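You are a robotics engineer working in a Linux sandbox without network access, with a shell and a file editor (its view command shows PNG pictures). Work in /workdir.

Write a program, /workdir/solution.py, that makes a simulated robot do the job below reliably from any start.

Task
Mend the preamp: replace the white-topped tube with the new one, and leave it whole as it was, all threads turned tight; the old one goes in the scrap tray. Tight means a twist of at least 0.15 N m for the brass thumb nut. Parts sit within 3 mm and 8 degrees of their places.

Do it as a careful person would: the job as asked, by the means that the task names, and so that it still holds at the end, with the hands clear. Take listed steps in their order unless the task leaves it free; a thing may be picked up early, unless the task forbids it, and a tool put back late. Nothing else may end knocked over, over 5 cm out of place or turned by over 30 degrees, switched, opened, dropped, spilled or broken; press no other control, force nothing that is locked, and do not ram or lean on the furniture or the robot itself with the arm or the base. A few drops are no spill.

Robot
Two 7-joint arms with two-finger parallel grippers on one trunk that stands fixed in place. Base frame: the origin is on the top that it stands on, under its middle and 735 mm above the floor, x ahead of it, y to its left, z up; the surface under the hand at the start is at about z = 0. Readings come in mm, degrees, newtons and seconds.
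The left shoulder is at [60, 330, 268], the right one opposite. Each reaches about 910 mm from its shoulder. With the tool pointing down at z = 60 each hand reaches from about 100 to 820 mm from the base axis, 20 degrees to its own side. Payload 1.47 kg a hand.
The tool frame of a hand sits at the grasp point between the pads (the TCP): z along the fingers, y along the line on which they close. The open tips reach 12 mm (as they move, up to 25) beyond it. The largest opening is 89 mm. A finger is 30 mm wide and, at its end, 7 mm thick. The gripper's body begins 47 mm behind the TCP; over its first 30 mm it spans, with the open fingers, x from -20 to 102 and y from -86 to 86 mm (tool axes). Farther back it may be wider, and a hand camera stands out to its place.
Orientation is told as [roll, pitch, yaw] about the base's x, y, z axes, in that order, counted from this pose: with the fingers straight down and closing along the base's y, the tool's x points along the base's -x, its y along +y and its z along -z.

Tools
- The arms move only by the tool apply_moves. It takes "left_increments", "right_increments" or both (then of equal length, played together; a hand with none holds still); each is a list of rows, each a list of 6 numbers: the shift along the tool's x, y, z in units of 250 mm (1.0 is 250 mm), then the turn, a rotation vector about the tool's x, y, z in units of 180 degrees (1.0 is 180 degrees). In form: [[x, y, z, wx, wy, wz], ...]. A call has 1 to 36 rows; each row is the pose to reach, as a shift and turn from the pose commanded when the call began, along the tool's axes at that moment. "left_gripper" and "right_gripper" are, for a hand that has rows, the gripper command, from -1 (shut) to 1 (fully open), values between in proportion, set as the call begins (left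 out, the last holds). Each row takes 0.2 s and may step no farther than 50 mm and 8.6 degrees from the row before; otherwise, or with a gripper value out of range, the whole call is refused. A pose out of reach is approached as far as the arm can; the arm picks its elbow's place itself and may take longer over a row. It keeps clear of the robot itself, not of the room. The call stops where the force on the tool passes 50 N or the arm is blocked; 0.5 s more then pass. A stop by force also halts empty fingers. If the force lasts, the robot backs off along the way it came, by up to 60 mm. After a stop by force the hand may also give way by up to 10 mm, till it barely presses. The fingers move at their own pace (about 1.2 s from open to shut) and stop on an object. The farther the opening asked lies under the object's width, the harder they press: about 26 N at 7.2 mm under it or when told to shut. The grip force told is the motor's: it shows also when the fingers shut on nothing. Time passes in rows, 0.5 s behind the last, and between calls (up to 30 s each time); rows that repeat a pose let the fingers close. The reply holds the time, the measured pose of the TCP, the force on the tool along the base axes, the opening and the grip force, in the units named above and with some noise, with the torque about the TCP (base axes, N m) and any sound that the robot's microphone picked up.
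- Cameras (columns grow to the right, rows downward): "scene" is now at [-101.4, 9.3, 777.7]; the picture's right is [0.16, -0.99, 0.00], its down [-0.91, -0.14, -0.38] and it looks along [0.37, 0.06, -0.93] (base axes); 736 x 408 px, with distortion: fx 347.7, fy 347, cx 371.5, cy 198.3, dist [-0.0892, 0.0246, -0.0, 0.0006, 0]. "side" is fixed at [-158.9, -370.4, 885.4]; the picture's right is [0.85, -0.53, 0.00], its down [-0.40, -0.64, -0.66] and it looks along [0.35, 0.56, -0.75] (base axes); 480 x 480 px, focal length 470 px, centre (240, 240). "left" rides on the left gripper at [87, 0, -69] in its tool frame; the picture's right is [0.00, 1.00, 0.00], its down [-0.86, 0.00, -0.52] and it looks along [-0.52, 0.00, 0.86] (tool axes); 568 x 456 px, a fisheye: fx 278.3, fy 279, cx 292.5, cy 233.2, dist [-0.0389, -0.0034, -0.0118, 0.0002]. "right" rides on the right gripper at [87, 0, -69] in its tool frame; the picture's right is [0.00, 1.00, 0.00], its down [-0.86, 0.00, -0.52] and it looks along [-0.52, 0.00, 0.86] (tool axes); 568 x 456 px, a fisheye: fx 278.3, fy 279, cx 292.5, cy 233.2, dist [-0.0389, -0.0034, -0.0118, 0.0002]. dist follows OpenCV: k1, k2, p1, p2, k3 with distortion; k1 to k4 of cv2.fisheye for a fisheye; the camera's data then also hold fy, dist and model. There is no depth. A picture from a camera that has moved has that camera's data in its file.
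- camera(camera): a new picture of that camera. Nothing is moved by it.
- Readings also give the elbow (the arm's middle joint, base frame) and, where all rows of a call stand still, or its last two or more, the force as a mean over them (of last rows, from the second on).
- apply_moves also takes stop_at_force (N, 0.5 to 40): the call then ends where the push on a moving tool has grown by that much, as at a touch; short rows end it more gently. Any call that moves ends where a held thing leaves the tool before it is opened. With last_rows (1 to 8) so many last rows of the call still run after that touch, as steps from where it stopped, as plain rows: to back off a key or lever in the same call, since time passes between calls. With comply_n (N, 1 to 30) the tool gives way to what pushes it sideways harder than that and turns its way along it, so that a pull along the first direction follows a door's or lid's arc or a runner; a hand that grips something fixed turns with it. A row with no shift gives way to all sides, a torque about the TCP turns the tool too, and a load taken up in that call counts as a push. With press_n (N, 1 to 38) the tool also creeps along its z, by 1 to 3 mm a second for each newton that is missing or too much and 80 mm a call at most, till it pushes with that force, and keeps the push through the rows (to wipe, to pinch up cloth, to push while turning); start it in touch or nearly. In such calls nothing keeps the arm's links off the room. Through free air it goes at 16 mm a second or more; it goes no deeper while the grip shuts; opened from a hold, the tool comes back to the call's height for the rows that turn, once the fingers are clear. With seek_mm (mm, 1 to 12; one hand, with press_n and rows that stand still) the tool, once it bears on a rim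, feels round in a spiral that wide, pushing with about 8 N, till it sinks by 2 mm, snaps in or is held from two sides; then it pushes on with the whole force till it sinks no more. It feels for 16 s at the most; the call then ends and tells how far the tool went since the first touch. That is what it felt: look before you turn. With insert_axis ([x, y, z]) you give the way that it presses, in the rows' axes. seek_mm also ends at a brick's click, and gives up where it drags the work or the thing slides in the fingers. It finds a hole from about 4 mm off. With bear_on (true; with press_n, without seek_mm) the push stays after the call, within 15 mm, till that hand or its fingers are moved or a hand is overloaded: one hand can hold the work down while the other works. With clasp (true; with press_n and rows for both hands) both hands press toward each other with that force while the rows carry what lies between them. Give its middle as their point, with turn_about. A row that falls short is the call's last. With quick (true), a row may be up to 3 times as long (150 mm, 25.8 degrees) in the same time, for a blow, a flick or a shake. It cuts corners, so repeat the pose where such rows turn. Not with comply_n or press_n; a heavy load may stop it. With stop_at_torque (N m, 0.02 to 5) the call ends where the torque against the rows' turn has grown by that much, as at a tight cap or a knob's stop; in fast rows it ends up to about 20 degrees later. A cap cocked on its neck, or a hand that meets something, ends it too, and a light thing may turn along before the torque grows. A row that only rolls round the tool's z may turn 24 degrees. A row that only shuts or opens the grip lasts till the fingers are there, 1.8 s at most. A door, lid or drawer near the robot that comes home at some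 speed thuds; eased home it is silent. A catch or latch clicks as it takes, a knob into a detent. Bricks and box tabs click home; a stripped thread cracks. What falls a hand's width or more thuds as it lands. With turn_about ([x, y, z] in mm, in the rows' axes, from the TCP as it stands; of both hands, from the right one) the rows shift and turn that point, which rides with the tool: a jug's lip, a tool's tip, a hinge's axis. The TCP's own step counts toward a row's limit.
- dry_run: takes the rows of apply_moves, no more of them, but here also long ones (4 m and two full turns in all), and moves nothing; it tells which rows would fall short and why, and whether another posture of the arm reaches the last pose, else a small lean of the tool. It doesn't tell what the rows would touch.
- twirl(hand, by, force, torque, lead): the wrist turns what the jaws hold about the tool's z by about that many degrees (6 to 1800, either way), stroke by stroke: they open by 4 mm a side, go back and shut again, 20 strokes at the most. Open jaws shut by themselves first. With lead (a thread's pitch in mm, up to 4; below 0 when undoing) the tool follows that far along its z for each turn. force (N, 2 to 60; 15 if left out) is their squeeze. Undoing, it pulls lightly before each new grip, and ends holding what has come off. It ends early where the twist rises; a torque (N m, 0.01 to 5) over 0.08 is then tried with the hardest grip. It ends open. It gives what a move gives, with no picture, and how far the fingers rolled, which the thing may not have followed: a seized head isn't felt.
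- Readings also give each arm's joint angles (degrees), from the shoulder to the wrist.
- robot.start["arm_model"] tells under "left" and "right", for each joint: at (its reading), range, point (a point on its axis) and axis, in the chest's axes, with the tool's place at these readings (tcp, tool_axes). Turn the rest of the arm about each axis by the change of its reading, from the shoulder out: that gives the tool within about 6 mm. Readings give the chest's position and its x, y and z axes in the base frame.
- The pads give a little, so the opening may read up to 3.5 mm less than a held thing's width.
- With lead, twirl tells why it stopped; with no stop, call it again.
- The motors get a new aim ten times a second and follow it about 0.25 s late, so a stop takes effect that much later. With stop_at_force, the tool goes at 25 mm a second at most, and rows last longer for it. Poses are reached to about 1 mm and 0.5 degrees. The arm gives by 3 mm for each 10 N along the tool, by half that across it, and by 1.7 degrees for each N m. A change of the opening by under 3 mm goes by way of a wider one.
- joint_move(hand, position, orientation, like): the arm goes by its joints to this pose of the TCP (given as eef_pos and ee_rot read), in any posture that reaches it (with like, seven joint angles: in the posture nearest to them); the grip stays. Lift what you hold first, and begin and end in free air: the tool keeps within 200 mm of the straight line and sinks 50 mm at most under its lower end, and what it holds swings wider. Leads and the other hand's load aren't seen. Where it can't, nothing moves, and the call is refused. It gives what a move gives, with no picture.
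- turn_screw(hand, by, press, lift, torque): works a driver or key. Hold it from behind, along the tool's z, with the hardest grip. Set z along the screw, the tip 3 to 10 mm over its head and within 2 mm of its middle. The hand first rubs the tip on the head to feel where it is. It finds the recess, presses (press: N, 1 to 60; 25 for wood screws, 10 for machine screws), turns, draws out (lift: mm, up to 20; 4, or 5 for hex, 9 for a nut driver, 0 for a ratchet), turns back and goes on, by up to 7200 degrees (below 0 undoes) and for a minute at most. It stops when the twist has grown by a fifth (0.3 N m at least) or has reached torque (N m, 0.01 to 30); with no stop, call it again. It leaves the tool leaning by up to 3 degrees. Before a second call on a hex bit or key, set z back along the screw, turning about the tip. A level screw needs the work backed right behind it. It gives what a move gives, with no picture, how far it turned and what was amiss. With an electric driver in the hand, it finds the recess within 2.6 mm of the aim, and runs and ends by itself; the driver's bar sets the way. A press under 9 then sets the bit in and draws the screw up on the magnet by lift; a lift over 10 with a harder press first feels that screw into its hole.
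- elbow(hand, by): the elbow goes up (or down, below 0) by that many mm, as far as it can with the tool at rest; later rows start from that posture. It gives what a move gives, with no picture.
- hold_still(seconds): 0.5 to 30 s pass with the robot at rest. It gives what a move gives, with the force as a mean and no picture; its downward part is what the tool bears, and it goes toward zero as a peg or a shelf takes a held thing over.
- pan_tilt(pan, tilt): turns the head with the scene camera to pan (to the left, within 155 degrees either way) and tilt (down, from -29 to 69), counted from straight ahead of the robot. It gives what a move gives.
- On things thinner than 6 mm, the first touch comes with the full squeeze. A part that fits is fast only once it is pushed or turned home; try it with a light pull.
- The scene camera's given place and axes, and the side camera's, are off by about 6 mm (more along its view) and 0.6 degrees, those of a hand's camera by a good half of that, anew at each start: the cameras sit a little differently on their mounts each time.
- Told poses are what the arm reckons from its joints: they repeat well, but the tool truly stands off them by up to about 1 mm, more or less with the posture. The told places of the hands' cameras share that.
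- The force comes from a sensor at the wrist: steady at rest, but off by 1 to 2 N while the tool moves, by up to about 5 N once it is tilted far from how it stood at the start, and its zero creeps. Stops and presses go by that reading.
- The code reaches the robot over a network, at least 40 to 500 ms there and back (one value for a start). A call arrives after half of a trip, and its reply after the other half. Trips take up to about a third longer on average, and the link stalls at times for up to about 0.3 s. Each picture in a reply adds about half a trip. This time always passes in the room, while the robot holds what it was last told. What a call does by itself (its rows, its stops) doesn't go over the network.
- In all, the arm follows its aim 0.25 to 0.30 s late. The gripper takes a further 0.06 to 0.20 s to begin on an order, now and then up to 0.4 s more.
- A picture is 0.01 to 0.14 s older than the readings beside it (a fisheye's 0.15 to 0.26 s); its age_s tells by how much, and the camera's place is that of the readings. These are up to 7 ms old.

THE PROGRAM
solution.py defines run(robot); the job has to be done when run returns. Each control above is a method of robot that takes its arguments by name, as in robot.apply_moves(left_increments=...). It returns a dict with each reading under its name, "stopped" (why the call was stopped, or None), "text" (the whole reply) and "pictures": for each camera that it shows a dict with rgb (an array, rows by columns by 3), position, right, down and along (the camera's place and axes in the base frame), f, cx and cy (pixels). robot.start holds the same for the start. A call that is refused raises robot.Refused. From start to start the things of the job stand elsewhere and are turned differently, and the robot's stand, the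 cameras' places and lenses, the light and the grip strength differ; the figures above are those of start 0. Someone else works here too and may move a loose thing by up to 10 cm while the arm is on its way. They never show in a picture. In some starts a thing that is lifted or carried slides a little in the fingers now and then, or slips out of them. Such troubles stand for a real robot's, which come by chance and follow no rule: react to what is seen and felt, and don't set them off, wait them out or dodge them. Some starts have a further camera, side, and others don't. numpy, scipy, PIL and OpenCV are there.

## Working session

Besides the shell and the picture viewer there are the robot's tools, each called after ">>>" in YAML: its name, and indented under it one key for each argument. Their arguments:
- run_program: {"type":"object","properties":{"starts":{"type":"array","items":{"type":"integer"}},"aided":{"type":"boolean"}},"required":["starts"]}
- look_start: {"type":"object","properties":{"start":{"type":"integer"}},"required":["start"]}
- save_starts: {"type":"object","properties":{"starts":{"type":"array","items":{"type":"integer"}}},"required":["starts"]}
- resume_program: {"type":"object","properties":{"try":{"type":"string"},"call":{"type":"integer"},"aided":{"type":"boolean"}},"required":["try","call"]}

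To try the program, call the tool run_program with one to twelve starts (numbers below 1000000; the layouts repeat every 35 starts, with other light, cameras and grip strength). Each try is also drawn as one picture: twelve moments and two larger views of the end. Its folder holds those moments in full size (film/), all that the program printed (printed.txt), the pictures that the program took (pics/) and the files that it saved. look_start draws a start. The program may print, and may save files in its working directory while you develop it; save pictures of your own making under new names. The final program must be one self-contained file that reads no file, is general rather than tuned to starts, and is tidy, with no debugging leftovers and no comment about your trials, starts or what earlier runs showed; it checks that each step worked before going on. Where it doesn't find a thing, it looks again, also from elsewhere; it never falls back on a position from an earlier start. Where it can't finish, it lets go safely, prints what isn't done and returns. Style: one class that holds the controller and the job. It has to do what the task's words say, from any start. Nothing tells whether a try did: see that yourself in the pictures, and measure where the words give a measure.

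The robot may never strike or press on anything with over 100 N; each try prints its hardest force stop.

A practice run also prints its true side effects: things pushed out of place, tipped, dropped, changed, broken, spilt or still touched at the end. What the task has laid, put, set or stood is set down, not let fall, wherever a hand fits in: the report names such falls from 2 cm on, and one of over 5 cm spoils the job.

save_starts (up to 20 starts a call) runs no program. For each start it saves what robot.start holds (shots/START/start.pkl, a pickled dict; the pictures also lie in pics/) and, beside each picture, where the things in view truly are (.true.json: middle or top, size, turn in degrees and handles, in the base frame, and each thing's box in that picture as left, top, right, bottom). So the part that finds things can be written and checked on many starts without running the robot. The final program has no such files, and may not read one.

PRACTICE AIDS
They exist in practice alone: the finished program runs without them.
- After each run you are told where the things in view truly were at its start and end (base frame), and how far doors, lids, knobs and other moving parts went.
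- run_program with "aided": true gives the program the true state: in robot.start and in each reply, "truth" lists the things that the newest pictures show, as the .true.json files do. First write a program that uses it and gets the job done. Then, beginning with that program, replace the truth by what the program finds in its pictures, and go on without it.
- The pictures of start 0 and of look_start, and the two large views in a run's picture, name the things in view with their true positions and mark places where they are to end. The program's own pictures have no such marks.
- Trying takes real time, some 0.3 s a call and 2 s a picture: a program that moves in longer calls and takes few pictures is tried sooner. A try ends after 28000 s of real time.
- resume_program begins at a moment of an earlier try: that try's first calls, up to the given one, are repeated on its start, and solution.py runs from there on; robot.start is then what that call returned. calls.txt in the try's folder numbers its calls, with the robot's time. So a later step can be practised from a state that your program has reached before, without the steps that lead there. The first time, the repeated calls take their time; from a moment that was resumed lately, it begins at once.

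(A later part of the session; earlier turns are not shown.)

>>> run_program:
  starts: [0,1,3,4,5,7,8,9,10,12]
  aided: true

```text
start 0: the program ran to its end; ended at 852 s after 340 calls; force stops 0; side effects: none; picture: runs/048_start0/film.png
truly, at the start (base frame, mm): tube cage middle [195.0, 150.0, 81.0], turned -90.0 degrees; tube middle [195.0, 176.0, 77.0], turned -90.0 degrees; tube middle [87.0, 220.0, 37.0], turned 159.0 degrees; brass thumb nut middle [195.0, 218.0, 129.0], turned -90.0 degrees; brass thumb nut middle [195.0, 82.0, 129.0], turned -90.0 degrees; white-topped tube middle [195.0, 124.0, 77.0], turned -90.0 degrees; scrap tray top [229.0, -220.0, 4.0], turned -89.0 degrees; teal band t-shirt middle [405.0, 572.0, 36.0], its own corners (two of the hem, then the upper outer ends) [[326.0, 572.0, 2.0], [398.0, 583.0, 2.0], [452.0, 479.0, 1.0], [350.0, 655.0, 1.0]], the middle of its top edge [487.0, 559.0, 5.0], 19% lying open; preamp leaflet middle [511.0, 132.0, 133.0], turned -94.0 degrees; tube preamp middle [219.0, 150.0, 72.0], turned -90.0 degrees; preamp board middle [225.0, 150.0, 12.0], turned -90.0 degrees
truly, at the end (base frame, mm): tube cage middle [195.0, 150.0, 81.0], turned -90.0 degrees; tube middle [195.0, 176.0, 77.0], turned -90.0 degrees; tube middle [274.0, 342.0, 60.0], turned 39.0 degrees; brass thumb nut middle [195.0, 218.0, 129.0], turned -90.0 degrees; brass thumb nut middle [195.0, 82.0, 129.0], turned -90.0 degrees; white-topped tube middle [195.0, 124.0, 77.0], turned -90.0 degrees; scrap tray top [229.0, -220.0, 4.0], turned -89.0 degrees; orange band t-shirt middle [395.0, -272.0, 36.0], its own corners (two of the hem, then the upper outer ends) [[474.0, -273.0, 2.0], [402.0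, -283.0, 2.0], [348.0, -180.0, 1.0], [450.0, -355.0, 1.0]], the middle of its top edge [313.0, -259.0, 5.0], 19% lying open; teal band t-shirt middle [405.0, 572.0, 36.0], its own corners (two of the hem, then the upper outer ends) [[326.0, 572.0, 2.0], [398.0, 583.0, 2.0], [452.0, 479.0, 1.0], [350.0, 655.0, 1.0]], the middle of its top edge [487.0, 559.0, 5.0], 19% lying open; scrap tray middle [229.0, -220.0, 14.0], turned -89.0 degrees

start 1: the program ran to its end; ended at 827 s after 412 calls; force stops 0; side effects: none; picture: runs/048_start1/film.png
truly, at the start (base frame, mm): tube cage middle [195.0, 150.0, 81.0], turned -90.0 degrees; tube middle [195.0, 176.0, 77.0], turned -90.0 degrees; tube middle [223.0, 383.0, 46.0], turned 158.0 degrees; brass thumb nut middle [195.0, 218.0, 129.0], turned -90.0 degrees; brass thumb nut middle [195.0, 82.0, 129.0], turned -90.0 degrees; white-topped tube middle [195.0, 124.0, 77.0], turned -90.0 degrees; scrap tray top [229.0, -198.0, 4.0], turned -108.0 degrees; preamp leaflet middle [495.0, 104.0, 133.0], turned -75.0 degrees; teal band t-shirt middle [405.0, 572.0, 36.0], its own corners (two of the hem, then the upper outer ends) [[326.0, 572.0, 2.0], [398.0, 583.0, 2.0], [452.0, 479.0, 1.0], [350.0, 655.0, 1.0]], the middle of its top edge [487.0, 559.0, 5.0], 19% lying open; tube preamp middle [219.0, 150.0, 72.0], turned -90.0 degrees; preamp board middle [225.0, 150.0, 12.0], turned -90.0 degrees; orange band t-shirt middle [395.0, -272.0, 36.0], its own corners (two of the hem, then the upper outer ends) [[474.0, -273.0, 2.0], [402.0, -283.0, 2.0], [348.0, -180.0, 1.0], [450.0, -355.0, 1.0]], the middle of its top edge [313.0, -259.0, 5.0], 19% lying open
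truly, at the end (base frame, mm): tube cage middle [195.0, 150.0, 81.0], turned -90.0 degrees; tube middle [195.0, 176.0, 77.0], turned -90.0 degrees; tube middle [253.0, 321.0, 60.0], turned -97.0 degrees; brass thumb nut middle [195.0, 218.0, 129.0], turned -90.0 degrees; brass thumb nut middle [195.0, 82.0, 129.0], turned -90.0 degrees; white-topped tube middle [195.0, 124.0, 77.0], turned -90.0 degrees; scrap tray top [229.0, -198.0, 4.0], turned -108.0 degrees; orange band t-shirt middle [395.0, -272.0, 36.0], its own corners (two of the hem, then the upper outer ends) [[474.0, -273.0, 2.0], [402.0, -283.0, 2.0], [348.0, -180.0, 1.0], [450.0, -355.0, 1.0]], the middle of its top edge [313.0, -259.0, 5.0], 19% lying open; teal band t-shirt middle [405.0, 572.0, 36.0], its own corners (two of the hem, then the upper outer ends) [[326.0, 572.0, 2.0], [398.0, 583.0, 2.0], [452.0, 479.0, 1.0], [350.0, 655.0, 1.0]], the middle of its top edge [487.0, 559.0, 5.0], 19% lying open

start 3: the program ran to its end; ended at 571 s after 275 calls; force stops 0; side effects: none; picture: runs/048_start3/film.png
truly, at the start (base frame, mm): tube cage middle [245.0, 200.0, 81.0], turned -90.0 degrees; tube middle [245.0, 226.0, 77.0], turned -90.0 degrees; tube middle [230.0, 340.0, 46.0], turned -56.0 degrees; brass thumb nut middle [245.0, 268.0, 129.0], turned -90.0 degrees; brass thumb nut middle [245.0, 132.0, 129.0], turned -90.0 degrees; white-topped tube middle [245.0, 174.0, 77.0], turned -90.0 degrees; scrap tray top [229.0, -238.0, 4.0], turned -93.0 degrees; preamp leaflet middle [504.0, 210.0, 133.0], turned -91.0 degrees; tube preamp middle [269.0, 200.0, 72.0], turned -90.0 degrees; preamp board middle [275.0, 200.0, 12.0], turned -90.0 degrees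; teal band t-shirt middle [455.0, 622.0, 36.0], its own corners (two of the hem, then the upper outer ends) [[376.0, 622.0, 2.0], [448.0, 633.0, 2.0], [502.0, 529.0, 1.0], [400.0, 705.0, 1.0]], the middle of its top edge [537.0, 609.0, 5.0], 19% lying open; orange band t-shirt middle [445.0, -222.0, 36.0], its own corners (two of the hem, then the upper outer ends) [[524.0, -222.0, 2.0], [452.0, -233.0, 2.0], [398.0, -129.0, 1.0], [500.0, -305.0, 1.0]], the middle of its top edge [363.0, -209.0, 5.0], 19% lying open
truly, at the end (base frame, mm): tube cage middle [245.0, 200.0, 81.0], turned -90.0 degrees; tube middle [245.0, 226.0, 77.0], turned -90.0 degrees; tube middle [227.0, 394.0, 60.0], turned 123.0 degrees; brass thumb nut middle [245.0, 268.0, 129.0], turned -90.0 degrees; brass thumb nut middle [245.0, 132.0, 129.0], turned -90.0 degrees; white-topped tube middle [245.0, 174.0, 77.0], turned -90.0 degrees; scrap tray top [229.0, -238.0, 4.0], turned -93.0 degrees; teal band t-shirt middle [455.0, 622.0, 36.0], its own corners (two of the hem, then the upper outer ends) [[376.0, 622.0, 2.0], [448.0, 633.0, 2.0], [502.0, 529.0, 1.0], [400.0, 705.0, 1.0]], the middle of its top edge [537.0, 609.0, 5.0], 19% lying open; orange band t-shirt middle [445.0, -222.0, 36.0], its own corners (two of the hem, then the upper outer ends) [[524.0, -222.0, 2.0], [452.0, -233.0, 2.0], [398.0, -129.0, 1.0], [500.0, -305.0, 1.0]], the middle of its top edge [363.0, -209.0, 5.0], 19% lying open; scrap tray middle [229.0, -238.0, 14.0], turned -93.0 degrees; preamp leaflet middle [504.0, 210.0, 133.0], turned -91.0 degrees

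start 4: the program ran to its end; ended at 1869 s after 884 calls; force stops 0; side effects: none; picture: runs/048_start4/film.png
truly, at the start (base frame, mm): tube cage middle [245.0, 200.0, 81.0], turned -90.0 degrees; tube middle [245.0, 226.0, 77.0], turned -90.0 degrees; tube middle [134.0, 182.0, 37.0], turned 74.0 degrees; brass thumb nut middle [245.0, 268.0, 129.0], turned -90.0 degrees; brass thumb nut middle [245.0, 132.0, 129.0], turned -90.0 degrees; white-topped tube middle [245.0, 174.0, 77.0], turned -90.0 degrees; scrap tray top [247.0, -205.0, 4.0], turned -91.0 degrees; teal band t-shirt middle [455.0, 622.0, 36.0], its own corners (two of the hem, then the upper outer ends) [[376.0, 622.0, 2.0], [448.0, 633.0, 2.0], [502.0, 529.0, 1.0], [400.0, 705.0, 1.0]], the middle of its top edge [537.0, 609.0, 5.0], 19% lying open; preamp leaflet middle [511.0, 218.0, 133.0], turned -92.0 degrees; tube preamp middle [269.0, 200.0, 72.0], turned -90.0 degrees; preamp board middle [275.0, 200.0, 12.0], turned -90.0 degrees
truly, at the end (base frame, mm): tube cage middle [245.0, 200.0, 81.0], turned -90.0 degrees; tube middle [245.0, 226.0, 77.0], turned -90.0 degrees; tube middle [337.0, 389.0, 60.0], turned -20.0 degrees; brass thumb nut middle [245.0, 268.0, 129.0], turned -90.0 degrees; brass thumb nut middle [245.0, 132.0, 129.0], turned -90.0 degrees; white-topped tube middle [245.0, 174.0, 77.0], turned -90.0 degrees; scrap tray top [247.0, -205.0, 4.0], turned -91.0 degrees; orange band t-shirt middle [445.0, -222.0, 36.0], its own corners (two of the hem, then the upper outer ends) [[524.0, -223.0, 2.0], [452.0, -233.0, 2.0], [398.0, -130.0, 1.0], [500.0, -305.0, 1.0]], the middle of its top edge [363.0, -209.0, 5.0], 19% lying open;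 teal band t-shirt middle [455.0, 622.0, 36.0], its own corners (two of the hem, then the upper outer ends) [[376.0, 622.0, 2.0], [448.0, 633.0, 2.0], [502.0, 529.0, 1.0], [400.0, 705.0, 1.0]], the middle of its top edge [537.0, 609.0, 5.0], 19% lying open; preamp leaflet middle [511.0, 218.0, 133.0], turned -92.0 degrees

start 5: the program ran to its end; ended at 564 s after 284 calls; force stops 0; side effects: none; picture: runs/048_start5/film.png
truly, at the start (base frame, mm): tube cage middle [245.0, 200.0, 81.0], turned -90.0 degrees; tube middle [245.0, 226.0, 77.0], turned -90.0 degrees; tube middle [232.0, 423.0, 46.0], turned 99.0 degrees; brass thumb nut middle [245.0, 268.0, 129.0], turned -90.0 degrees; brass thumb nut middle [245.0, 132.0, 129.0], turned -90.0 degrees; white-topped tube middle [245.0, 174.0, 77.0], turned -90.0 degrees; scrap tray top [260.0, -228.0, 4.0], turned -77.0 degrees; teal band t-shirt middle [455.0, 622.0, 36.0], its own corners (two of the hem, then the upper outer ends) [[376.0, 622.0, 2.0], [448.0, 633.0, 2.0], [502.0, 529.0, 1.0], [400.0, 705.0, 1.0]], the middle of its top edge [537.0, 609.0, 5.0], 19% lying open; preamp leaflet middle [557.0, 165.0, 133.0], turned -92.0 degrees; tube preamp middle [269.0, 200.0, 72.0], turned -90.0 degrees; preamp board middle [275.0, 200.0, 12.0], turned -90.0 degrees; orange band t-shirt middle [445.0, -222.0, 36.0], its own corners (two of the hem, then the upper outer ends) [[524.0, -222.0, 2.0], [452.0, -233.0, 2.0], [398.0, -129.0, 1.0], [500.0, -305.0, 1.0]], the middle of its top edge [363.0, -209.0, 5.0], 19% lying open
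truly, at the end (base frame, mm): tube cage middle [245.0, 200.0, 81.0], turned -90.0 degrees; tube middle [245.0, 226.0, 77.0], turned -90.0 degrees; tube middle [328.0, 367.0, 60.0], turned -53.0 degrees; brass thumb nut middle [245.0, 268.0, 129.0], turned -90.0 degrees; brass thumb nut middle [245.0, 132.0, 129.0], turned -90.0 degrees; white-topped tube middle [245.0, 174.0, 77.0], turned -90.0 degrees; scrap tray top [260.0, -228.0, 4.0], turned -77.0 degrees; teal band t-shirt middle [455.0, 622.0, 36.0], its own corners (two of the hem, then the upper outer ends) [[376.0, 622.0, 2.0], [448.0, 633.0, 2.0], [502.0, 529.0, 1.0], [400.0, 705.0, 1.0]], the middle of its top edge [537.0, 609.0, 5.0], 19% lying open; orange band t-shirt middle [445.0, -222.0, 36.0], its own corners (two of the hem, then the upper outer ends) [[524.0, -222.0, 2.0], [452.0, -233.0, 2.0], [398.0, -129.0, 1.0], [500.0, -305.0, 1.0]], the middle of its top edge [363.0, -209.0, 5.0], 19% lying open; scrap tray middle [260.0, -228.0, 14.0], turned -77.0 degrees

start 7: the program ran to its end; ended at 625 s after 273 calls; force stops 0; side effects: none; picture: runs/048_start7/film.png
truly, at the start (base frame, mm): tube cage middle [245.0, 200.0, 81.0], turned -90.0 degrees; tube middle [245.0, 226.0, 77.0], turned -90.0 degrees; tube middle [201.0, 349.0, 46.0], turned 50.0 degrees; brass thumb nut middle [245.0, 268.0, 129.0], turned -90.0 degrees; brass thumb nut middle [245.0, 132.0, 129.0], turned -90.0 degrees; white-topped tube middle [245.0, 174.0, 77.0], turned -90.0 degrees; scrap tray top [222.0, -240.0, 4.0], turned -95.0 degrees; teal band t-shirt middle [455.0, 622.0, 36.0], its own corners (two of the hem, then the upper outer ends) [[376.0, 622.0, 2.0], [448.0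, 633.0, 2.0], [502.0, 529.0, 1.0], [400.0, 705.0, 1.0]], the middle of its top edge [537.0, 609.0, 5.0], 19% lying open; preamp leaflet middle [529.0, 182.0, 133.0], turned -103.0 degrees; orange band t-shirt middle [445.0, -222.0, 36.0], its own corners (two of the hem, then the upper outer ends) [[524.0, -223.0, 2.0], [452.0, -233.0, 2.0], [398.0, -130.0, 1.0], [500.0, -305.0, 1.0]], the middle of its top edge [363.0, -209.0, 5.0], 19% lying open; tube preamp middle [269.0, 200.0, 72.0], turned -90.0 degrees
truly, at the end (base frame, mm): tube cage middle [245.0, 200.0, 81.0], turned -90.0 degrees; tube middle [245.0, 226.0, 77.0], turned -90.0 degrees; tube middle [243.0, 382.0, 60.0], turned 21.0 degrees; brass thumb nut middle [245.0, 268.0, 129.0], turned -90.0 degrees; brass thumb nut middle [245.0, 132.0, 129.0], turned -90.0 degrees; white-topped tube middle [245.0, 174.0, 77.0], turned -90.0 degrees; scrap tray top [222.0, -240.0, 4.0], turned -95.0 degrees; teal band t-shirt middle [455.0, 622.0, 36.0], its own corners (two of the hem, then the upper outer ends) [[376.0, 622.0, 2.0], [448.0, 633.0, 2.0], [502.0, 529.0, 1.0], [400.0, 705.0, 1.0]], the middle of its top edge [537.0, 609.0, 5.0], 19% lying open; orange band t-shirt middle [445.0, -222.0, 36.0], its own corners (two of the hem, then the upper outer ends) [[524.0, -223.0, 2.0], [452.0, -233.0, 2.0], [398.0, -130.0, 1.0], [500.0, -305.0, 1.0]], the middle of its top edge [363.0, -209.0, 5.0], 19% lying open; scrap tray middle [222.0, -240.0, 14.0], turned -95.0 degrees

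start 8: the program ran to its end; ended at 553 s after 266 calls; force stops 0; side effects: none; picture: runs/048_start8/film.png
truly, at the start (base frame, mm): tube cage middle [245.0, 200.0, 81.0], turned -90.0 degrees; tube middle [245.0, 226.0, 77.0], turned -90.0 degrees; tube middle [141.0, 221.0, 37.0], turned 119.0 degrees; brass thumb nut middle [245.0, 268.0, 129.0], turned -90.0 degrees; brass thumb nut middle [245.0, 132.0, 129.0], turned -90.0 degrees; white-topped tube middle [245.0, 174.0, 77.0], turned -90.0 degrees; scrap tray top [251.0, -224.0, 4.0], turned -73.0 degrees; preamp leaflet middle [509.0, 205.0, 133.0], turned -86.0 degrees; tube preamp middle [269.0, 200.0, 72.0], turned -90.0 degrees; preamp board middle [275.0, 200.0, 12.0], turned -90.0 degrees; teal band t-shirt middle [455.0, 622.0, 36.0], its own corners (two of the hem, then the upper outer ends) [[376.0, 622.0, 2.0], [448.0, 633.0, 2.0], [502.0, 529.0, 1.0], [400.0, 705.0, 1.0]], the middle of its top edge [537.0, 609.0, 5.0], 19% lying open; orange band t-shirt middle [445.0, -222.0, 36.0], its own corners (two of the hem, then the upper outer ends) [[524.0, -223.0, 2.0], [452.0, -233.0, 2.0], [398.0, -130.0, 1.0], [500.0, -305.0, 1.0]], the middle of its top edge [363.0, -209.0, 5.0], 19% lying open
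truly, at the end (base frame, mm): tube cage middle [245.0, 200.0, 81.0], turned -90.0 degrees; tube middle [245.0, 226.0, 77.0], turned -90.0 degrees; tube middle [302.0, 381.0, 60.0], turned -165.0 degrees; brass thumb nut middle [245.0, 268.0, 129.0], turned -90.0 degrees; brass thumb nut middle [245.0, 132.0, 129.0], turned -90.0 degrees; white-topped tube middle [245.0, 174.0, 77.0], turned -90.0 degrees; scrap tray top [251.0, -224.0, 4.0], turned -73.0 degrees; teal band t-shirt middle [455.0, 622.0, 36.0], its own corners (two of the hem, then the upper outer ends) [[376.0, 622.0, 2.0], [448.0, 633.0, 2.0], [502.0, 529.0, 1.0], [400.0, 705.0, 1.0]], the middle of its top edge [537.0, 609.0, 5.0], 19% lying open; orange band t-shirt middle [445.0, -222.0, 36.0], its own corners (two of the hem, then the upper outer ends) [[524.0, -223.0, 2.0], [452.0, -233.0, 2.0], [398.0, -130.0, 1.0], [500.0, -305.0, 1.0]], the middle of its top edge [363.0, -209.0, 5.0], 19% lying open; scrap tray middle [251.0, -224.0, 14.0], turned -73.0 degrees

start 9: the program ran to its end; ended at 884 s after 432 calls; force stops 0; side effects: none; picture: runs/048_start9/film.png
truly, at the start (base frame, mm): tube cage middle [245.0, 200.0, 81.0], turned -90.0 degrees; tube middle [245.0, 226.0, 77.0], turned -90.0 degrees; tube middle [251.0, 452.0, 37.0], turned 1.0 degrees; brass thumb nut middle [245.0, 268.0, 129.0], turned -90.0 degrees; brass thumb nut middle [245.0, 132.0, 129.0], turned -90.0 degrees; white-topped tube middle [245.0, 174.0, 77.0], turned -90.0 degrees; scrap tray top [242.0, -231.0, 4.0], turned -114.0 degrees; teal band t-shirt middle [455.0, 622.0, 36.0], its own corners (two of the hem, then the upper outer ends) [[376.0, 622.0, 2.0], [448.0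, 633.0, 2.0], [502.0, 529.0, 1.0], [400.0, 705.0, 1.0]], the middle of its top edge [537.0, 609.0, 5.0], 19% lying open; preamp leaflet middle [573.0, 168.0, 133.0], turned -81.0 degrees; tube preamp middle [269.0, 200.0, 72.0], turned -90.0 degrees; preamp board middle [275.0, 200.0, 12.0], turned -90.0 degrees; orange band t-shirt middle [445.0, -222.0, 36.0], its own corners (two of the hem, then the upper outer ends) [[524.0, -222.0, 2.0], [452.0, -233.0, 2.0], [398.0, -129.0, 1.0], [500.0, -305.0, 1.0]], the middle of its top edge [363.0, -209.0, 5.0], 19% lying open
truly, at the end (base frame, mm): tube cage middle [245.0, 200.0, 81.0], turned -90.0 degrees; tube middle [245.0, 226.0, 77.0], turned -90.0 degrees; tube middle [244.0, 369.0, 60.0], turned -63.0 degrees; brass thumb nut middle [245.0, 268.0, 129.0], turned -90.0 degrees; brass thumb nut middle [245.0, 132.0, 129.0], turned -90.0 degrees; white-topped tube middle [245.0, 174.0, 77.0], turned -90.0 degrees; scrap tray top [242.0, -231.0, 4.0], turned -114.0 degrees; teal band t-shirt middle [455.0, 622.0, 36.0], its own corners (two of the hem, then the upper outer ends) [[376.0, 622.0, 2.0], [448.0, 633.0, 2.0], [502.0, 529.0, 1.0], [400.0, 705.0, 1.0]], the middle of its top edge [537.0, 609.0, 5.0], 19% lying open; orange band t-shirt middle [445.0, -222.0, 36.0], its own corners (two of the hem, then the upper outer ends) [[524.0, -222.0, 2.0], [452.0, -233.0, 2.0], [398.0, -129.0, 1.0], [500.0, -305.0, 1.0]], the middle of its top edge [363.0, -209.0, 5.0], 19% lying open; scrap tray middle [242.0, -231.0, 14.0], turned -114.0 degrees

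start 10: the program ran to its end; ended at 1057 s after 495 calls; force stops 0; side effects: none; picture: runs/048_start10/film.png
truly, at the start (base frame, mm): tube cage middle [245.0, 250.0, 81.0], turned -90.0 degrees; tube middle [245.0, 276.0, 77.0], turned -90.0 degrees; tube middle [331.0, 598.0, 15.0], turned 66.0 degrees; brass thumb nut middle [245.0, 318.0, 129.0], turned -90.0 degrees; brass thumb nut middle [245.0, 182.0, 129.0], turned -90.0 degrees; white-topped tube middle [245.0, 224.0, 77.0], turned -90.0 degrees; scrap tray top [244.0, -194.0, 4.0], turned -109.0 degrees; orange band t-shirt middle [445.0, -172.0, 36.0], its own corners (two of the hem, then the upper outer ends) [[524.0, -173.0, 2.0], [452.0, -183.0, 2.0], [398.0, -80.0, 1.0], [500.0, -255.0, 1.0]], the middle of its top edge [363.0, -159.0, 5.0], 19% lying open; preamp leaflet middle [544.0, 217.0, 133.0], turned -86.0 degrees; teal band t-shirt middle [455.0, 672.0, 36.0], its own corners (two of the hem, then the upper outer ends) [[376.0, 672.0, 2.0], [448.0, 683.0, 2.0], [502.0, 579.0, 1.0], [400.0, 755.0, 1.0]], the middle of its top edge [537.0, 659.0, 5.0], 19% lying open; scrap tray middle [244.0, -194.0, 14.0], turned -109.0 degrees; tube preamp middle [269.0, 250.0, 72.0], turned -90.0 degrees
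truly, at the end (base frame, mm): tube cage middle [245.0, 250.0, 81.0], turned -90.0 degrees; tube middle [245.0, 276.0, 77.0], turned -90.0 degrees; tube middle [229.0, 443.0, 60.0], turned 86.0 degrees; brass thumb nut middle [245.0, 318.0, 129.0], turned -90.0 degrees; brass thumb nut middle [245.0, 182.0, 129.0], turned -90.0 degrees; white-topped tube middle [245.0, 224.0, 77.0], turned -90.0 degrees; scrap tray top [244.0, -194.0, 4.0], turned -109.0 degrees; teal band t-shirt middle [455.0, 672.0, 36.0], its own corners (two of the hem, then the upper outer ends) [[376.0, 672.0, 2.0], [448.0, 683.0, 2.0], [502.0, 579.0, 1.0], [400.0, 755.0, 1.0]], the middle of its top edge [537.0, 659.0, 5.0], 19% lying open; orange band t-shirt middle [445.0, -172.0, 36.0], its own corners (two of the hem, then the upper outer ends) [[524.0, -173.0, 2.0], [452.0, -183.0, 2.0], [398.0, -80.0, 1.0], [500.0, -255.0, 1.0]], the middle of its top edge [363.0, -159.0, 5.0], 19% lying open

start 12: the program ran to its end; ended at 604 s after 362 calls; force stops 0; side effects: none; picture: runs/048_start12/film.png
truly, at the start (base frame, mm): tube cage middle [195.0, 150.0, 81.0], turned -90.0 degrees; tube middle [195.0, 176.0, 77.0], turned -90.0 degrees; tube middle [183.0, 373.0, 46.0], turned -111.0 degrees; brass thumb nut middle [195.0, 218.0, 129.0], turned -90.0 degrees; brass thumb nut middle [195.0, 82.0, 129.0], turned -90.0 degrees; white-topped tube middle [195.0, 124.0, 77.0], turned -90.0 degrees; scrap tray top [225.0, -227.0, 4.0], turned -82.0 degrees; preamp leaflet middle [491.0, 94.0, 133.0], turned -82.0 degrees; tube preamp middle [219.0, 150.0, 72.0], turned -90.0 degrees; preamp board middle [225.0, 150.0, 12.0], turned -90.0 degrees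; teal band t-shirt middle [405.0, 572.0, 36.0], its own corners (two of the hem, then the upper outer ends) [[326.0, 572.0, 2.0], [398.0, 583.0, 2.0], [452.0, 479.0, 1.0], [350.0, 655.0, 1.0]], the middle of its top edge [487.0, 559.0, 5.0], 19% lying open
truly, at the end (base frame, mm): tube cage middle [195.0, 150.0, 81.0], turned -90.0 degrees; tube middle [387.0, 477.0, 17.0], turned 112.0 degrees; brass thumb nut middle [195.0, 218.0, 129.0], turned -90.0 degrees; brass thumb nut middle [195.0, 82.0, 129.0], turned -90.0 degrees; white-topped tube middle [195.0, 124.0, 77.0], turned -90.0 degrees; scrap tray top [225.0, -227.0, 4.0], turned -82.0 degrees; orange band t-shirt middle [395.0, -272.0, 36.0], its own corners (two of the hem, then the upper outer ends) [[474.0, -273.0, 2.0], [402.0, -283.0, 2.0], [348.0, -180.0, 1.0], [450.0, -355.0, 1.0]], the middle of its top edge [313.0, -259.0, 5.0], 19% lying open; teal band t-shirt middle [406.0, 572.0, 35.0], its own corners (two of the hem, then the upper outer ends) [[326.0, 572.0, 2.0], [398.0, 583.0, 2.0], [452.0, 479.0, 1.0], [350.0, 655.0, 1.0]], the middle of its top edge [488.0, 559.0, 5.0], 19% lying open; scrap tray middle [225.0, -227.0, 14.0], turned -82.0 degrees
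Trying to set the new tube down: there is no clear way for the arm
Trying to set the new tube down: there is no clear way for the arm
```

```bash
cd /workdir; for s in 0 1 3 4 5 7 8 9 10 12; do echo == $s; grep '^@@ t\|^!!\|^@@ r' runs/048_start$s/log.txt | cut -c1-230 | tr '\n' ';' | sed 's/@@//g;s/\.0//g'; echo; done; grep '^@@\|^!!' runs/048_start12/log.txt | cut -c1-250; grep -n "^def spot_tube" -A75 src/b_see.py
```

```text
== 0
 result True 64; toppled [([79, 193, 60], 39, 0)];!! the new tube isn't to be seen;!! the new tube isn't to be seen;!! the new tube isn't to be seen; result False 206;
== 1
 result True 57; toppled [([58, 171, 60], -97, 0)];!! the new tube isn't to be seen;!! the new tube isn't to be seen;!! the new tube isn't to be seen; result False 284;
== 3
 result True 56; toppled [([-18, 193, 60], 123, 0)];!! the new tube isn't to be seen;!! the new tube isn't to be seen;!! the new tube isn't to be seen; result False 149;
== 4
 result True 38; toppled [([73, 182, 49], -52, 0)]; result True 76; toppled [([128, 128, 21], 43, 107)]; result True 166; toppled [([98, 131, 36], -7, 54)]; result True 126; toppled [([92, 190, 60], -20, 0)];!! the new tube isn't to be seen;!! the new tube isn't to be seen;!! the new tube isn't to be seen; result False 326;
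== 5
 result True 64; toppled [([82, 167, 60], -53, 0)];!! the new tube isn't to be seen;!! the new tube isn't to be seen;!! the new tube isn't to be seen; result False 149;
== 7
 result True 54; toppled [([-2, 182, 60], 21, 0)];!! the new tube isn't to be seen;!! the new tube isn't to be seen;!! the new tube isn't to be seen; result False 147;
== 8
 result True 43; toppled [([57, 181, 60], -165, 0)];!! the new tube isn't to be seen;!! the new tube isn't to be seen;!! the new tube isn't to be seen; result False 150;
== 9
 result True 63; toppled [([10, 147, 24], 129, 92)]; result True 120; toppled [([-0, 168, 60], -63, 0)];!! the new tube isn't to be seen;!! the new tube isn't to be seen;!! the new tube isn't to be seen; result False 150;
== 10
 result True 105; toppled [([-15, 194, 60], 86, 0)];!! the new tube isn't to be seen;!! the new tube isn't to be seen;!! the new tube isn't to be seen; result False 325;
== 12
 result True 48; toppled [([68, 168, 60], -141, 0)];!! the new tube isn't to be seen;!! the new tube isn't to be seen;!! there is no clear way for the arm; result False 245;
@@   grasp bank 0 opening 45 tool z [-0.22, 0.13, -0.97] lying False left seen [-10. 222.  46.] tilt 0 az 0 true [([-12.0, 223.0, 46.0], -111.0, 0)]
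@@ result True 48
@@ toppled [([68.0, 168.0, 60.0], -141.0, 0)]
!! the new tube isn't to be seen
!! the new tube isn't to be seen
@@   grasp bank 0 opening 54 tool z [0.0, 0.0, -1.0] lying True left seen [ 78. 160.  40.] tilt 42 az -76 true [([68.0, 168.0, 60.0], -141.0, 0)]
!! there is no clear way for the arm
@@ result False 245
411:def spot_tube(views, around, reach, floor, solids):
412-    """A tube that stands, leans or lies."""
413-    def resting(poses):
414-        """Centres and axes for rows of x, y, azimuth and tilt."""
415-        axes = leaning(poses[:, 2], poses[:, 3].clip(0, 130))
416-        centres, level = poses[:, :3] * [1, 1, 0], np.hypot(axes[:, 0], axes[:, 1])
417-        heights = [floor(centres + along * axes) - along * axes[:, 2] + radius * level
418-                   for along, radius in ((-TUBE_LENGTH / 2, 5), (BASE - TUBE_LENGTH / 2, BASE_RADIUS))]
419-        dome = (DOME - TUBE_LENGTH / 2) * axes
420-        heights.append(floor(centres + dome) - dome[:, 2] + GLASS_RADIUS)
421-        return centres + UP * np.max(heights, 0)[:, None], axes
422-
423-    def score(poses, gap):
424-        centres, axes = resting(poses)
425-        return tube_score(views, centres, axes, gap, solids) * free_of(solids, centres, 6)
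426-
427-    def refined(start):
428-        span = np.array([4, 4, 10, 12]) * [1, 1, start[3] > 0, start[3] > 0]
429-        best, _ = climb(partial(score, gap=2.2), start, span, 2)
430-        best, value = climb(partial(score, gap=1.2), best, span * 0.4, 4)
431-        return refined(best * [1, 1, 0, 0]) if start[3] > 0 and best[3] < 22 else (best, value)
432-
433-    plane = patch(around, reach, 4)
434-    spots = plane.reshape(-1, 3)
435-    standing = np.c_[spots, np.zeros(len(spots))]
436-    values = np.concatenate([score(standing[i:i + 4000], 2.5) for i in range(0, len(spots), 4000)])
437-    seeds = [standing[i] for i in peaks(values.reshape(plane.shape[:2]), 3)]
438-    bases = plane + UP * (floor(plane) + 18)[..., None]
439-    brown = [np.where(hidden(solids, view.eye, bases), np.nan, brownness(view, sample(view, bases)))
440-             for view in views]
441-    brown = mean_seen(np.stack(brown, -1), 1)
442-    brown = cv2.GaussianBlur(brown, (0, 0), 1.5) - cv2.blur(brown.clip(0), (17, 17))
443-    brown *= free_of(solids, bases, 0)
444-    tilted = grid(*[np.arange(-8, 9, 4)] * 2, np.arange(0, 360, 15), [35, 55, 73, 91]).reshape(-1, 4)
445-    along = np.c_[leaning(tilted[:, 2], tilted[:, 3])[:, :2], np.zeros((len(tilted), 2))]
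446-    tries = ([standing[i] + tilted + 17 * along for i in peaks(brown, 12)]
447-             + [seed + tilted - 15 * along for seed in seeds])
448-    tries = [(poses, score(poses, 3)) for poses in tries]
449-    seeds += [poses[values.argmax()] for poses, values in sorted(tries, key=lambda t: -t[1].max())[:3]]
450-    best, value = max(map(refined, seeds), key=lambda fit: fit[1], default=(None, 0))
451-    if value < 0.22:
452-        return None
453-    (centre,), (axis,) = resting(best[None])
454-    if abs(best[3] - FLAT_TILT) < 6 and np.ptp(floor(centre + np.outer([-26, 23], axis))) == 0:
455-        best[3] = FLAT_TILT
456-        (centre,), (axis,) = resting(best[None])
457-    tube = Record(centre=centre, axis=axis, tilt=best[3], score=value)
458-    tube.solid = tube_solid(tube)
459-    return tube
```

```bash
cd /workdir; n=$(grep -n 'grasp bank 0 opening 54' runs/048_start12/log.txt | cut -d: -f1); sed -n "$((n-4)),\$p" runs/048_start12/log.txt | cut -c1-290 | head -60; grep -n "^def free_of" -A8 src/b_see.py; grep -n "^def tube_score" -A50 src/b_see.py
```

```text
   = spot_tube {centre=[273.59, 309.74, 37.89] axis=[0.2, -0.7, 0.68] tilt=47.0 score=0.23}
   = spot_tube {centre=[272.62, 309.88, 39.88] axis=[0.16, -0.65, 0.74] tilt=41.9 score=0.23}
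273 t538 l 1 {'gripper': 0.21} [269.8 321.8 204.7] [  0.   0. -45.] F [ 0.4 -0.3  0.1] Mz -0.02 w 53.6 q [-31 -64  27 162  24  80 112] 
274 t540 l 9  [273.9 302.6 130.2] [  0.   0. -76.] F [ 0.4 -0.6  0.3] Mz 0.0 w 53.6 q [-20 -56  30 171  28  63  89] 
@@   grasp bank 0 opening 54 tool z [0.0, 0.0, -1.0] lying True left seen [ 78. 160.  40.] tilt 42 az -76 true [([68.0, 168.0, 60.0], -141.0, 0)]
275 t541 l 1  [273.9 302.7 130.3] [  0.   0. -76.] F [ 0.4 -0.8  0.2] Mz 0.0 w 53.6 q [-20 -56  30 171  28  63  89] 
276 PIC left
   = fit_tube [270.15, 309.79, 39.88] 0.16
277 t545 l 15 {'stop_at_force': 8} [274.6 303.   60. ] [  0.   0. -76.] F [ 0.1 -0.2  0.5] Mz 0.0 w 53.6 q [-15 -38  33 177  31  40  91] 
278 t546 l 1 {'gripper': -1.0} [274.9 302.7  59.9] [  0.  -0. -76.] F [ 0.3 -0.3  0.6] Mz 0.0 w 27.2 q [-15 -38  33 178  32  40  91] 
279 t550 l 15 {'stop_at_force': 9} [275.1 303.3 130.3] [  0.  -0. -76.] F [ 0.2  0.  -0.3] Mz -0.01 w 27.2 q [-16 -54  26 172  24  61  92] 
280 dry left hand would fall short: row 12, 13 (row 12: the arm would meet the other arm; short by 38.0 mm and 6.0 degrees; no clear posture reaches the last pose from here; it does with the tool turned by [6.0, 8.0, 11.0] degrees about t
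281 dry left hand would fall short: row 12, 13 (row 12: the arm would meet the other arm; short by 38.0 mm and 6.0 degrees; no clear posture reaches the last pose from here; it does with the tool turned by [5.0, -12.0, -8.0] degrees about
282 dry left hand would fall short: row 12, 13 (row 12: the arm would meet the other arm; short by 34.0 mm and 5.0 degrees; no clear posture reaches the last pose from here; it does with the tool turned by [12.0, -9.0, 0.0] degrees about 
283 dry left hand would fall short: row 11, 12 (row 11: the arm would meet the other arm; short by 25.0 mm and 4.0 degrees; another posture of the arm reaches the last pose)
284 dry left hand would fall short: row 12, 13 (row 12: the arm would meet the other arm; short by 28.0 mm and 4.0 degrees; no clear posture reaches the last pose from here; it does with the tool turned by [6.0, 8.0, 11.0] degrees about t
285 dry left hand would fall short: row 12, 13 (row 12: the arm would meet the robot's body; short by 43.0 mm and 7.0 degrees; no clear posture reaches the last pose from here; it does with the tool turned by [12.0, -9.0, 0.0] degrees abo
286 dry left hand would fall short: row 11, 12 (row 11: the arm would meet the other arm; short by 15.0 mm and 2.0 degrees; another posture of the arm reaches the last pose)
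287 dry left hand would fall short: row 12, 13 (row 12: the arm would meet the robot's body; short by 46.0 mm and 7.0 degrees; another posture of the arm reaches the last pose)
288 dry left hand would fall short: row 13, 14 (row 13: the arm would meet the other arm; short by 27.0 mm and 4.0 degrees; no clear posture reaches the last pose from here; it does with the tool turned by [3.0, 9.0, 11.0] degrees about t
289 dry left hand would fall short: row 13, 14 (row 13: the arm would meet the other arm; short by 21.0 mm and 3.0 degrees; no clear posture reaches the last pose from here; it does with the tool turned by [3.0, 9.0, 11.0] degrees about t
291 t556 l 17  [386.1 483.2 421.3] [   0.    0. -155.] F [0.3 0.  0. ] Mz -0.01 w 27.2 q [-16 -20  -7 105  -2  95   2] 
292 t557 l J  [386.3 482.7 421. ] [   0.    0. -155.] F [ 0.1 -0.3 -0.1] Mz 0.01 w 27.2 q [-25 -20   0 105   0  95   0] 
293 dry left hand would fall short: row 23, 24, 25 (row 23: the arm would meet the other arm; short by 24.0 mm and 4.0 degrees; no clear posture reaches the last pose from here; it does with the tool turned by [6.0, 8.0, 11.0] degrees abo
294 dry left hand would fall short: row 22, 23, 24 (row 22: the arm would meet the other arm; short by 18.0 mm and 3.0 degrees; no clear posture reaches the last pose from here; it does with the tool turned by [5.0, -12.0, -8.0] degrees a
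295 dry left hand would fall short: row 23, 24, 25 (row 23: the arm would meet the other arm; short by 22.0 mm and 4.0 degrees; no clear posture reaches the last pose from here; it does with the tool turned by [12.0, -9.0, 0.0] degrees ab
296 dry left hand would fall short: row 23, 24, 25 (row 23: the arm would meet the other arm; short by 13.0 mm and 2.0 degrees; another posture of the arm reaches the last pose)
297 dry left hand would fall short: row 23, 24 (row 23: the arm would meet the other arm; short by 90.0 mm and 0.0 degrees; no clear posture reaches the last pose from here; it does with the tool turned by [6.0, 8.0, 11.0] degrees about t
298 dry left hand would fall short: row 22, 23, 24, 25 (row 22: the arm would meet the other arm; short by 12.0 mm and 2.0 degrees; no clear posture reaches the last pose from here; it does with the tool turned by [12.0, -9.0, 0.0] degree
299 dry left hand would fall short: row 23, 24 (row 23: the arm would meet the other arm; short by 78.0 mm and 0.0 degrees; another posture of the arm reaches the last pose)
300 dry left hand would fall short: row 22, 23, 24 (row 22: the arm would meet the other arm; short by 34.0 mm and 5.0 degrees; another posture of the arm reaches the last pose)
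301 dry left hand would fall short: row 25, 26 (row 25: the arm would meet the other arm; short by 48.0 mm and 0.0 degrees; no clear posture reaches the last pose from here; it does with the tool turned by [3.0, 9.0, 11.0] degrees about t
302 dry left hand would fall short: row 25, 26 (row 25: the arm would meet the other arm; short by 70.0 mm and 0.0 degrees; no clear posture reaches the last pose from here; it does with the tool turned by [3.0, 9.0, 11.0] degrees about t
!! there is no clear way for the arm
303 dry left hand would fall short: row 23, 24, 25 (row 23: the arm would meet the other arm; short by 24.0 mm and 4.0 degrees; no clear posture reaches the last pose from here; it does with the tool turned by [6.0, 8.0, 11.0] degrees abo
304 dry left hand would fall short: row 22, 23, 24 (row 22: the arm would meet the other arm; short by 18.0 mm and 3.0 degrees; no clear posture reaches the last pose from here; it does with the tool turned by [5.0, -12.0, -8.0] degrees a
305 dry left hand would fall short: row 23, 24, 25 (row 23: the arm would meet the other arm; short by 22.0 mm and 4.0 degrees; no clear posture reaches the last pose from here; it does with the tool turned by [12.0, -9.0, 0.0] degrees ab
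306 dry left hand would fall short: row 23, 24, 25 (row 23: the arm would meet the other arm; short by 13.0 mm and 2.0 degrees; another posture of the arm reaches the last pose)
307 dry left hand would fall short: row 23, 24 (row 23: the arm would meet the other arm; short by 90.0 mm and 0.0 degrees; no clear posture reaches the last pose from here; it does with the tool turned by [6.0, 8.0, 11.0] degrees about t
308 dry left hand would fall short: row 22, 23, 24, 25 (row 22: the arm would meet the other arm; short by 12.0 mm and 2.0 degrees; no clear posture reaches the last pose from here; it does with the tool turned by [12.0, -9.0, 0.0] degree
309 dry left hand would fall short: row 23, 24 (row 23: the arm would meet the other arm; short by 78.0 mm and 0.0 degrees; another posture of the arm reaches the last pose)
310 dry left hand would fall short: row 22, 23, 24 (row 22: the arm would meet the other arm; short by 34.0 mm and 5.0 degrees; another posture of the arm reaches the last pose)
311 dry left hand would fall short: row 25, 26 (row 25: the arm would meet the other arm; short by 48.0 mm and 0.0 degrees; no clear posture reaches the last pose from here; it does with the tool turned by [3.0, 9.0, 11.0] degrees about t
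312 dry left hand would fall short: row 25, 26 (row 25: the arm would meet the other arm; short by 70.0 mm and 0.0 degrees; no clear posture reaches the last pose from here; it does with the tool turned by [3.0, 9.0, 11.0] degrees about t
314 t564 l 2  [385.6 481.3 422.2] [   0.    0. -155.] F [ 0.2 -0.5 -0.5] Mz -0.01 w 27.2 q [-24 -20   0 105   0  95   0] 
315 t565 l J  [386.2 483.  421.8] [   0.    0. -155.] F [ 0.2 -0.3  0.1] Mz 0.0 w 27.2 q [-24 -20   0 105   0  95   0] 
316 dry left hand would fall short: row 23, 24, 25 (row 23: the arm would meet the other arm; short by 24.0 mm and 4.0 degrees; no clear posture reaches the last pose from here; it does with the tool turned by [6.0, 8.0, 11.0] degrees abo
317 dry left hand would fall short: row 22, 23, 24 (row 22: the arm would meet the other arm; short by 19.0 mm and 3.0 degrees; no clear posture reaches the last pose from here; it does with the tool turned by [5.0, -12.0, -8.0] degrees a
318 dry left hand would fall short: row 23, 24, 25 (row 23: the arm would meet the other arm; short by 23.0 mm and 4.0 degrees; no clear posture reaches the last pose from here; it does with the tool turned by [12.0, -9.0, 0.0] degrees ab
319 dry left hand would fall short: row 23, 24, 25 (row 23: the arm would meet the other arm; short by 13.0 mm and 2.0 degrees; another posture of the arm reaches the last pose)
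320 dry left hand would fall short: row 23, 24 (row 23: the arm would meet the other arm; short by 92.0 mm and 0.0 degrees; no clear posture reaches the last pose from here; it does with the tool turned by [6.0, 8.0, 11.0] degrees about t
321 dry left hand would fall short: row 22, 23, 24, 25 (row 22: the arm would meet the other arm; short by 12.0 mm and 2.0 degrees; no clear posture reaches the last pose from here; it does with the tool turned by [12.0, -9.0, 0.0] degree
322 dry left hand would fall short: row 23, 24 (row 23: the arm would meet the other arm; short by 81.0 mm and 0.0 degrees; another posture of the arm reaches the last pose)
323 dry left hand would fall short: row 22, 23, 24 (row 22: the arm would meet the other arm; short by 35.0 mm and 5.0 degrees; another posture of the arm reaches the last pose)
324 dry left hand would fall short: row 25, 26 (row 25: the arm would meet the other arm; short by 50.0 mm and 0.0 degrees; no clear posture reaches the last pose from here; it does with the tool turned by [3.0, 9.0, 11.0] degrees about t
325 dry left hand would fall short: row 25, 26 (row 25: the arm would meet the other arm; short by 69.0 mm and 0.0 degrees; no clear posture reaches the last pose from here; it does with the tool turned by [3.0, 9.0, 11.0] degrees about t
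326 dry left hand would fall short: row 23, 24, 25 (row 23: the arm would meet the other arm; short by 24.0 mm and 4.0 degrees; no clear posture reaches the last pose from here; it does with the tool turned by [6.0, 8.0, 11.0] degrees abo
327 dry left hand would fall short: row 22, 23, 24 (row 22: the arm would meet the other arm; short by 19.0 mm and 3.0 degrees; no clear posture reaches the last pose from here; it does with the tool turned by [5.0, -12.0, -8.0] degrees a
328 dry left hand would fall short: row 23, 24, 25 (row 23: the arm would meet the other arm; short by 23.0 mm and 4.0 degrees; no clear posture reaches the last pose from here; it does with the tool turned by [12.0, -9.0, 0.0] degrees ab
329 dry left hand would fall short: row 23, 24, 25 (row 23: the arm would meet the other arm; short by 13.0 mm and 2.0 degrees; another posture of the arm reaches the last pose)
333:def free_of(solids, points, room):
334-    return np.min([distance(solid, points) for solid in solids], 0) > room
335-
336-
337-def spot_tray(views, around, reach):
338-    plane = patch(around, reach + 60, 3, TRAY_RIM / 2)
339-    red = mean_seen(np.stack([redness(sample(view, plane)) for view in views], -1), 0.01)
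340-    red = cv2.morphologyEx(np.uint8(red > 0.45), cv2.MORPH_CLOSE, np.ones((5, 5), np.uint8))
341-    red = cv2.morphologyEx(red, cv2.MORPH_OPEN, np.ones((5, 5), np.uint8))
261:def tube_score(views, centres, axes, gap, solids=()):
262-    """How well a tube shows in each of these poses."""
263-    total, weight = sum(tube_evidence(view, centres, axes, gap, solids) for view in views)
264-    return np.array([1, 1, 1, 1, 0.5, 1, 0.5, 0.5, 2]) @ (total / (weight + 0.6)) / 6.5
265-
266-
267-def fit_tube(views, tube, span, solids=()):
268-    """The centre of a tube of known axis within a span of the given one, and its score."""
269-    def score(gap):
270-        return lambda centres: tube_score(views, centres, np.tile(tube.axis, (len(centres), 1)), gap, solids)
271-
272-    centre, _ = climb(score(2), tube.centre, span, 1, 3)
273-    return climb(score(1), centre, np.minimum(span, 1.5), 4)
274-
275-
276-def whiteness(views, tube):
277-    """How bright and even a tube's dome is: high for a white top and low for a mirror one."""
278-    values = []
279-    for view in views:
280-        dome = tube.centre + tube.axis * (DOME + 3 - TUBE_LENGTH / 2)
281-        spots = grid(*[np.linspace(-6, 6, 7)] * 2).reshape(-1, 2) @ view.axes[:2]
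282-        light = lightness(sample(view, dome + spots))
283-        values.append(light.mean() - view.level - 2 * light.std())
284-    return mean_seen(np.array(values), 1e-6)
285-
286-
287-def mark_bearing(views, tube, solids=()):
288-    """The way that the red mark on a standing tube's base faces, or None if it doesn't show."""
289-    angles = np.arange(0, 360, 1.5)
290-    outward = heading(angles) @ aligning(UP, tube.axis).T
291-    along = np.array([15, 18, 21, 24])[:, None, None] - TUBE_LENGTH / 2
292-    wall = tube.centre + tube.axis * along + BASE_RADIUS * outward
293-    votes = []
294-    for view in views:
295-        facing = outward @ unit(np.cross(np.cross(tube.axis, view.eye - tube.centre), tube.axis))
296-        red = np.nan_to_num(tint(sample(view, wall)) - view.cast) * ~hidden(solids, view.eye, wall)
297-        red = red.mean(0) * (facing > 0.25)
298-        if red.max() > 0.25:
299-            near = np.abs(wrapped(angles - angles[red.argmax()])) < 25
300-            share = (red - red.max() / 2).clip(0) * near * facing
301-            votes.append(unit(share @ heading(angles)) * red.max() * facing[red.argmax()] ** 2)
302-    return bearing(np.sum(votes, 0)) if votes else None
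303-
304-
305-def caged_preamp(views):
306-    """The place that looks most like two brass nuts on a dark cage, and how much it does."""
307-    plane = grid(np.arange(60, 560, 2), np.arange(-300, 600, 2), [CAGE_TOP + NUT_HEIGHT])[:, :, 0]
308-    radius = np.linalg.norm(grid(np.arange(-22, 23, 2), np.arange(-22, 23, 2)), axis=-1)
309-    core, ring = (m / m.sum() for m in (radius <= 10, (radius > 16) & (radius <= 22)))
310-    total = 0
311-    for view in views:
```

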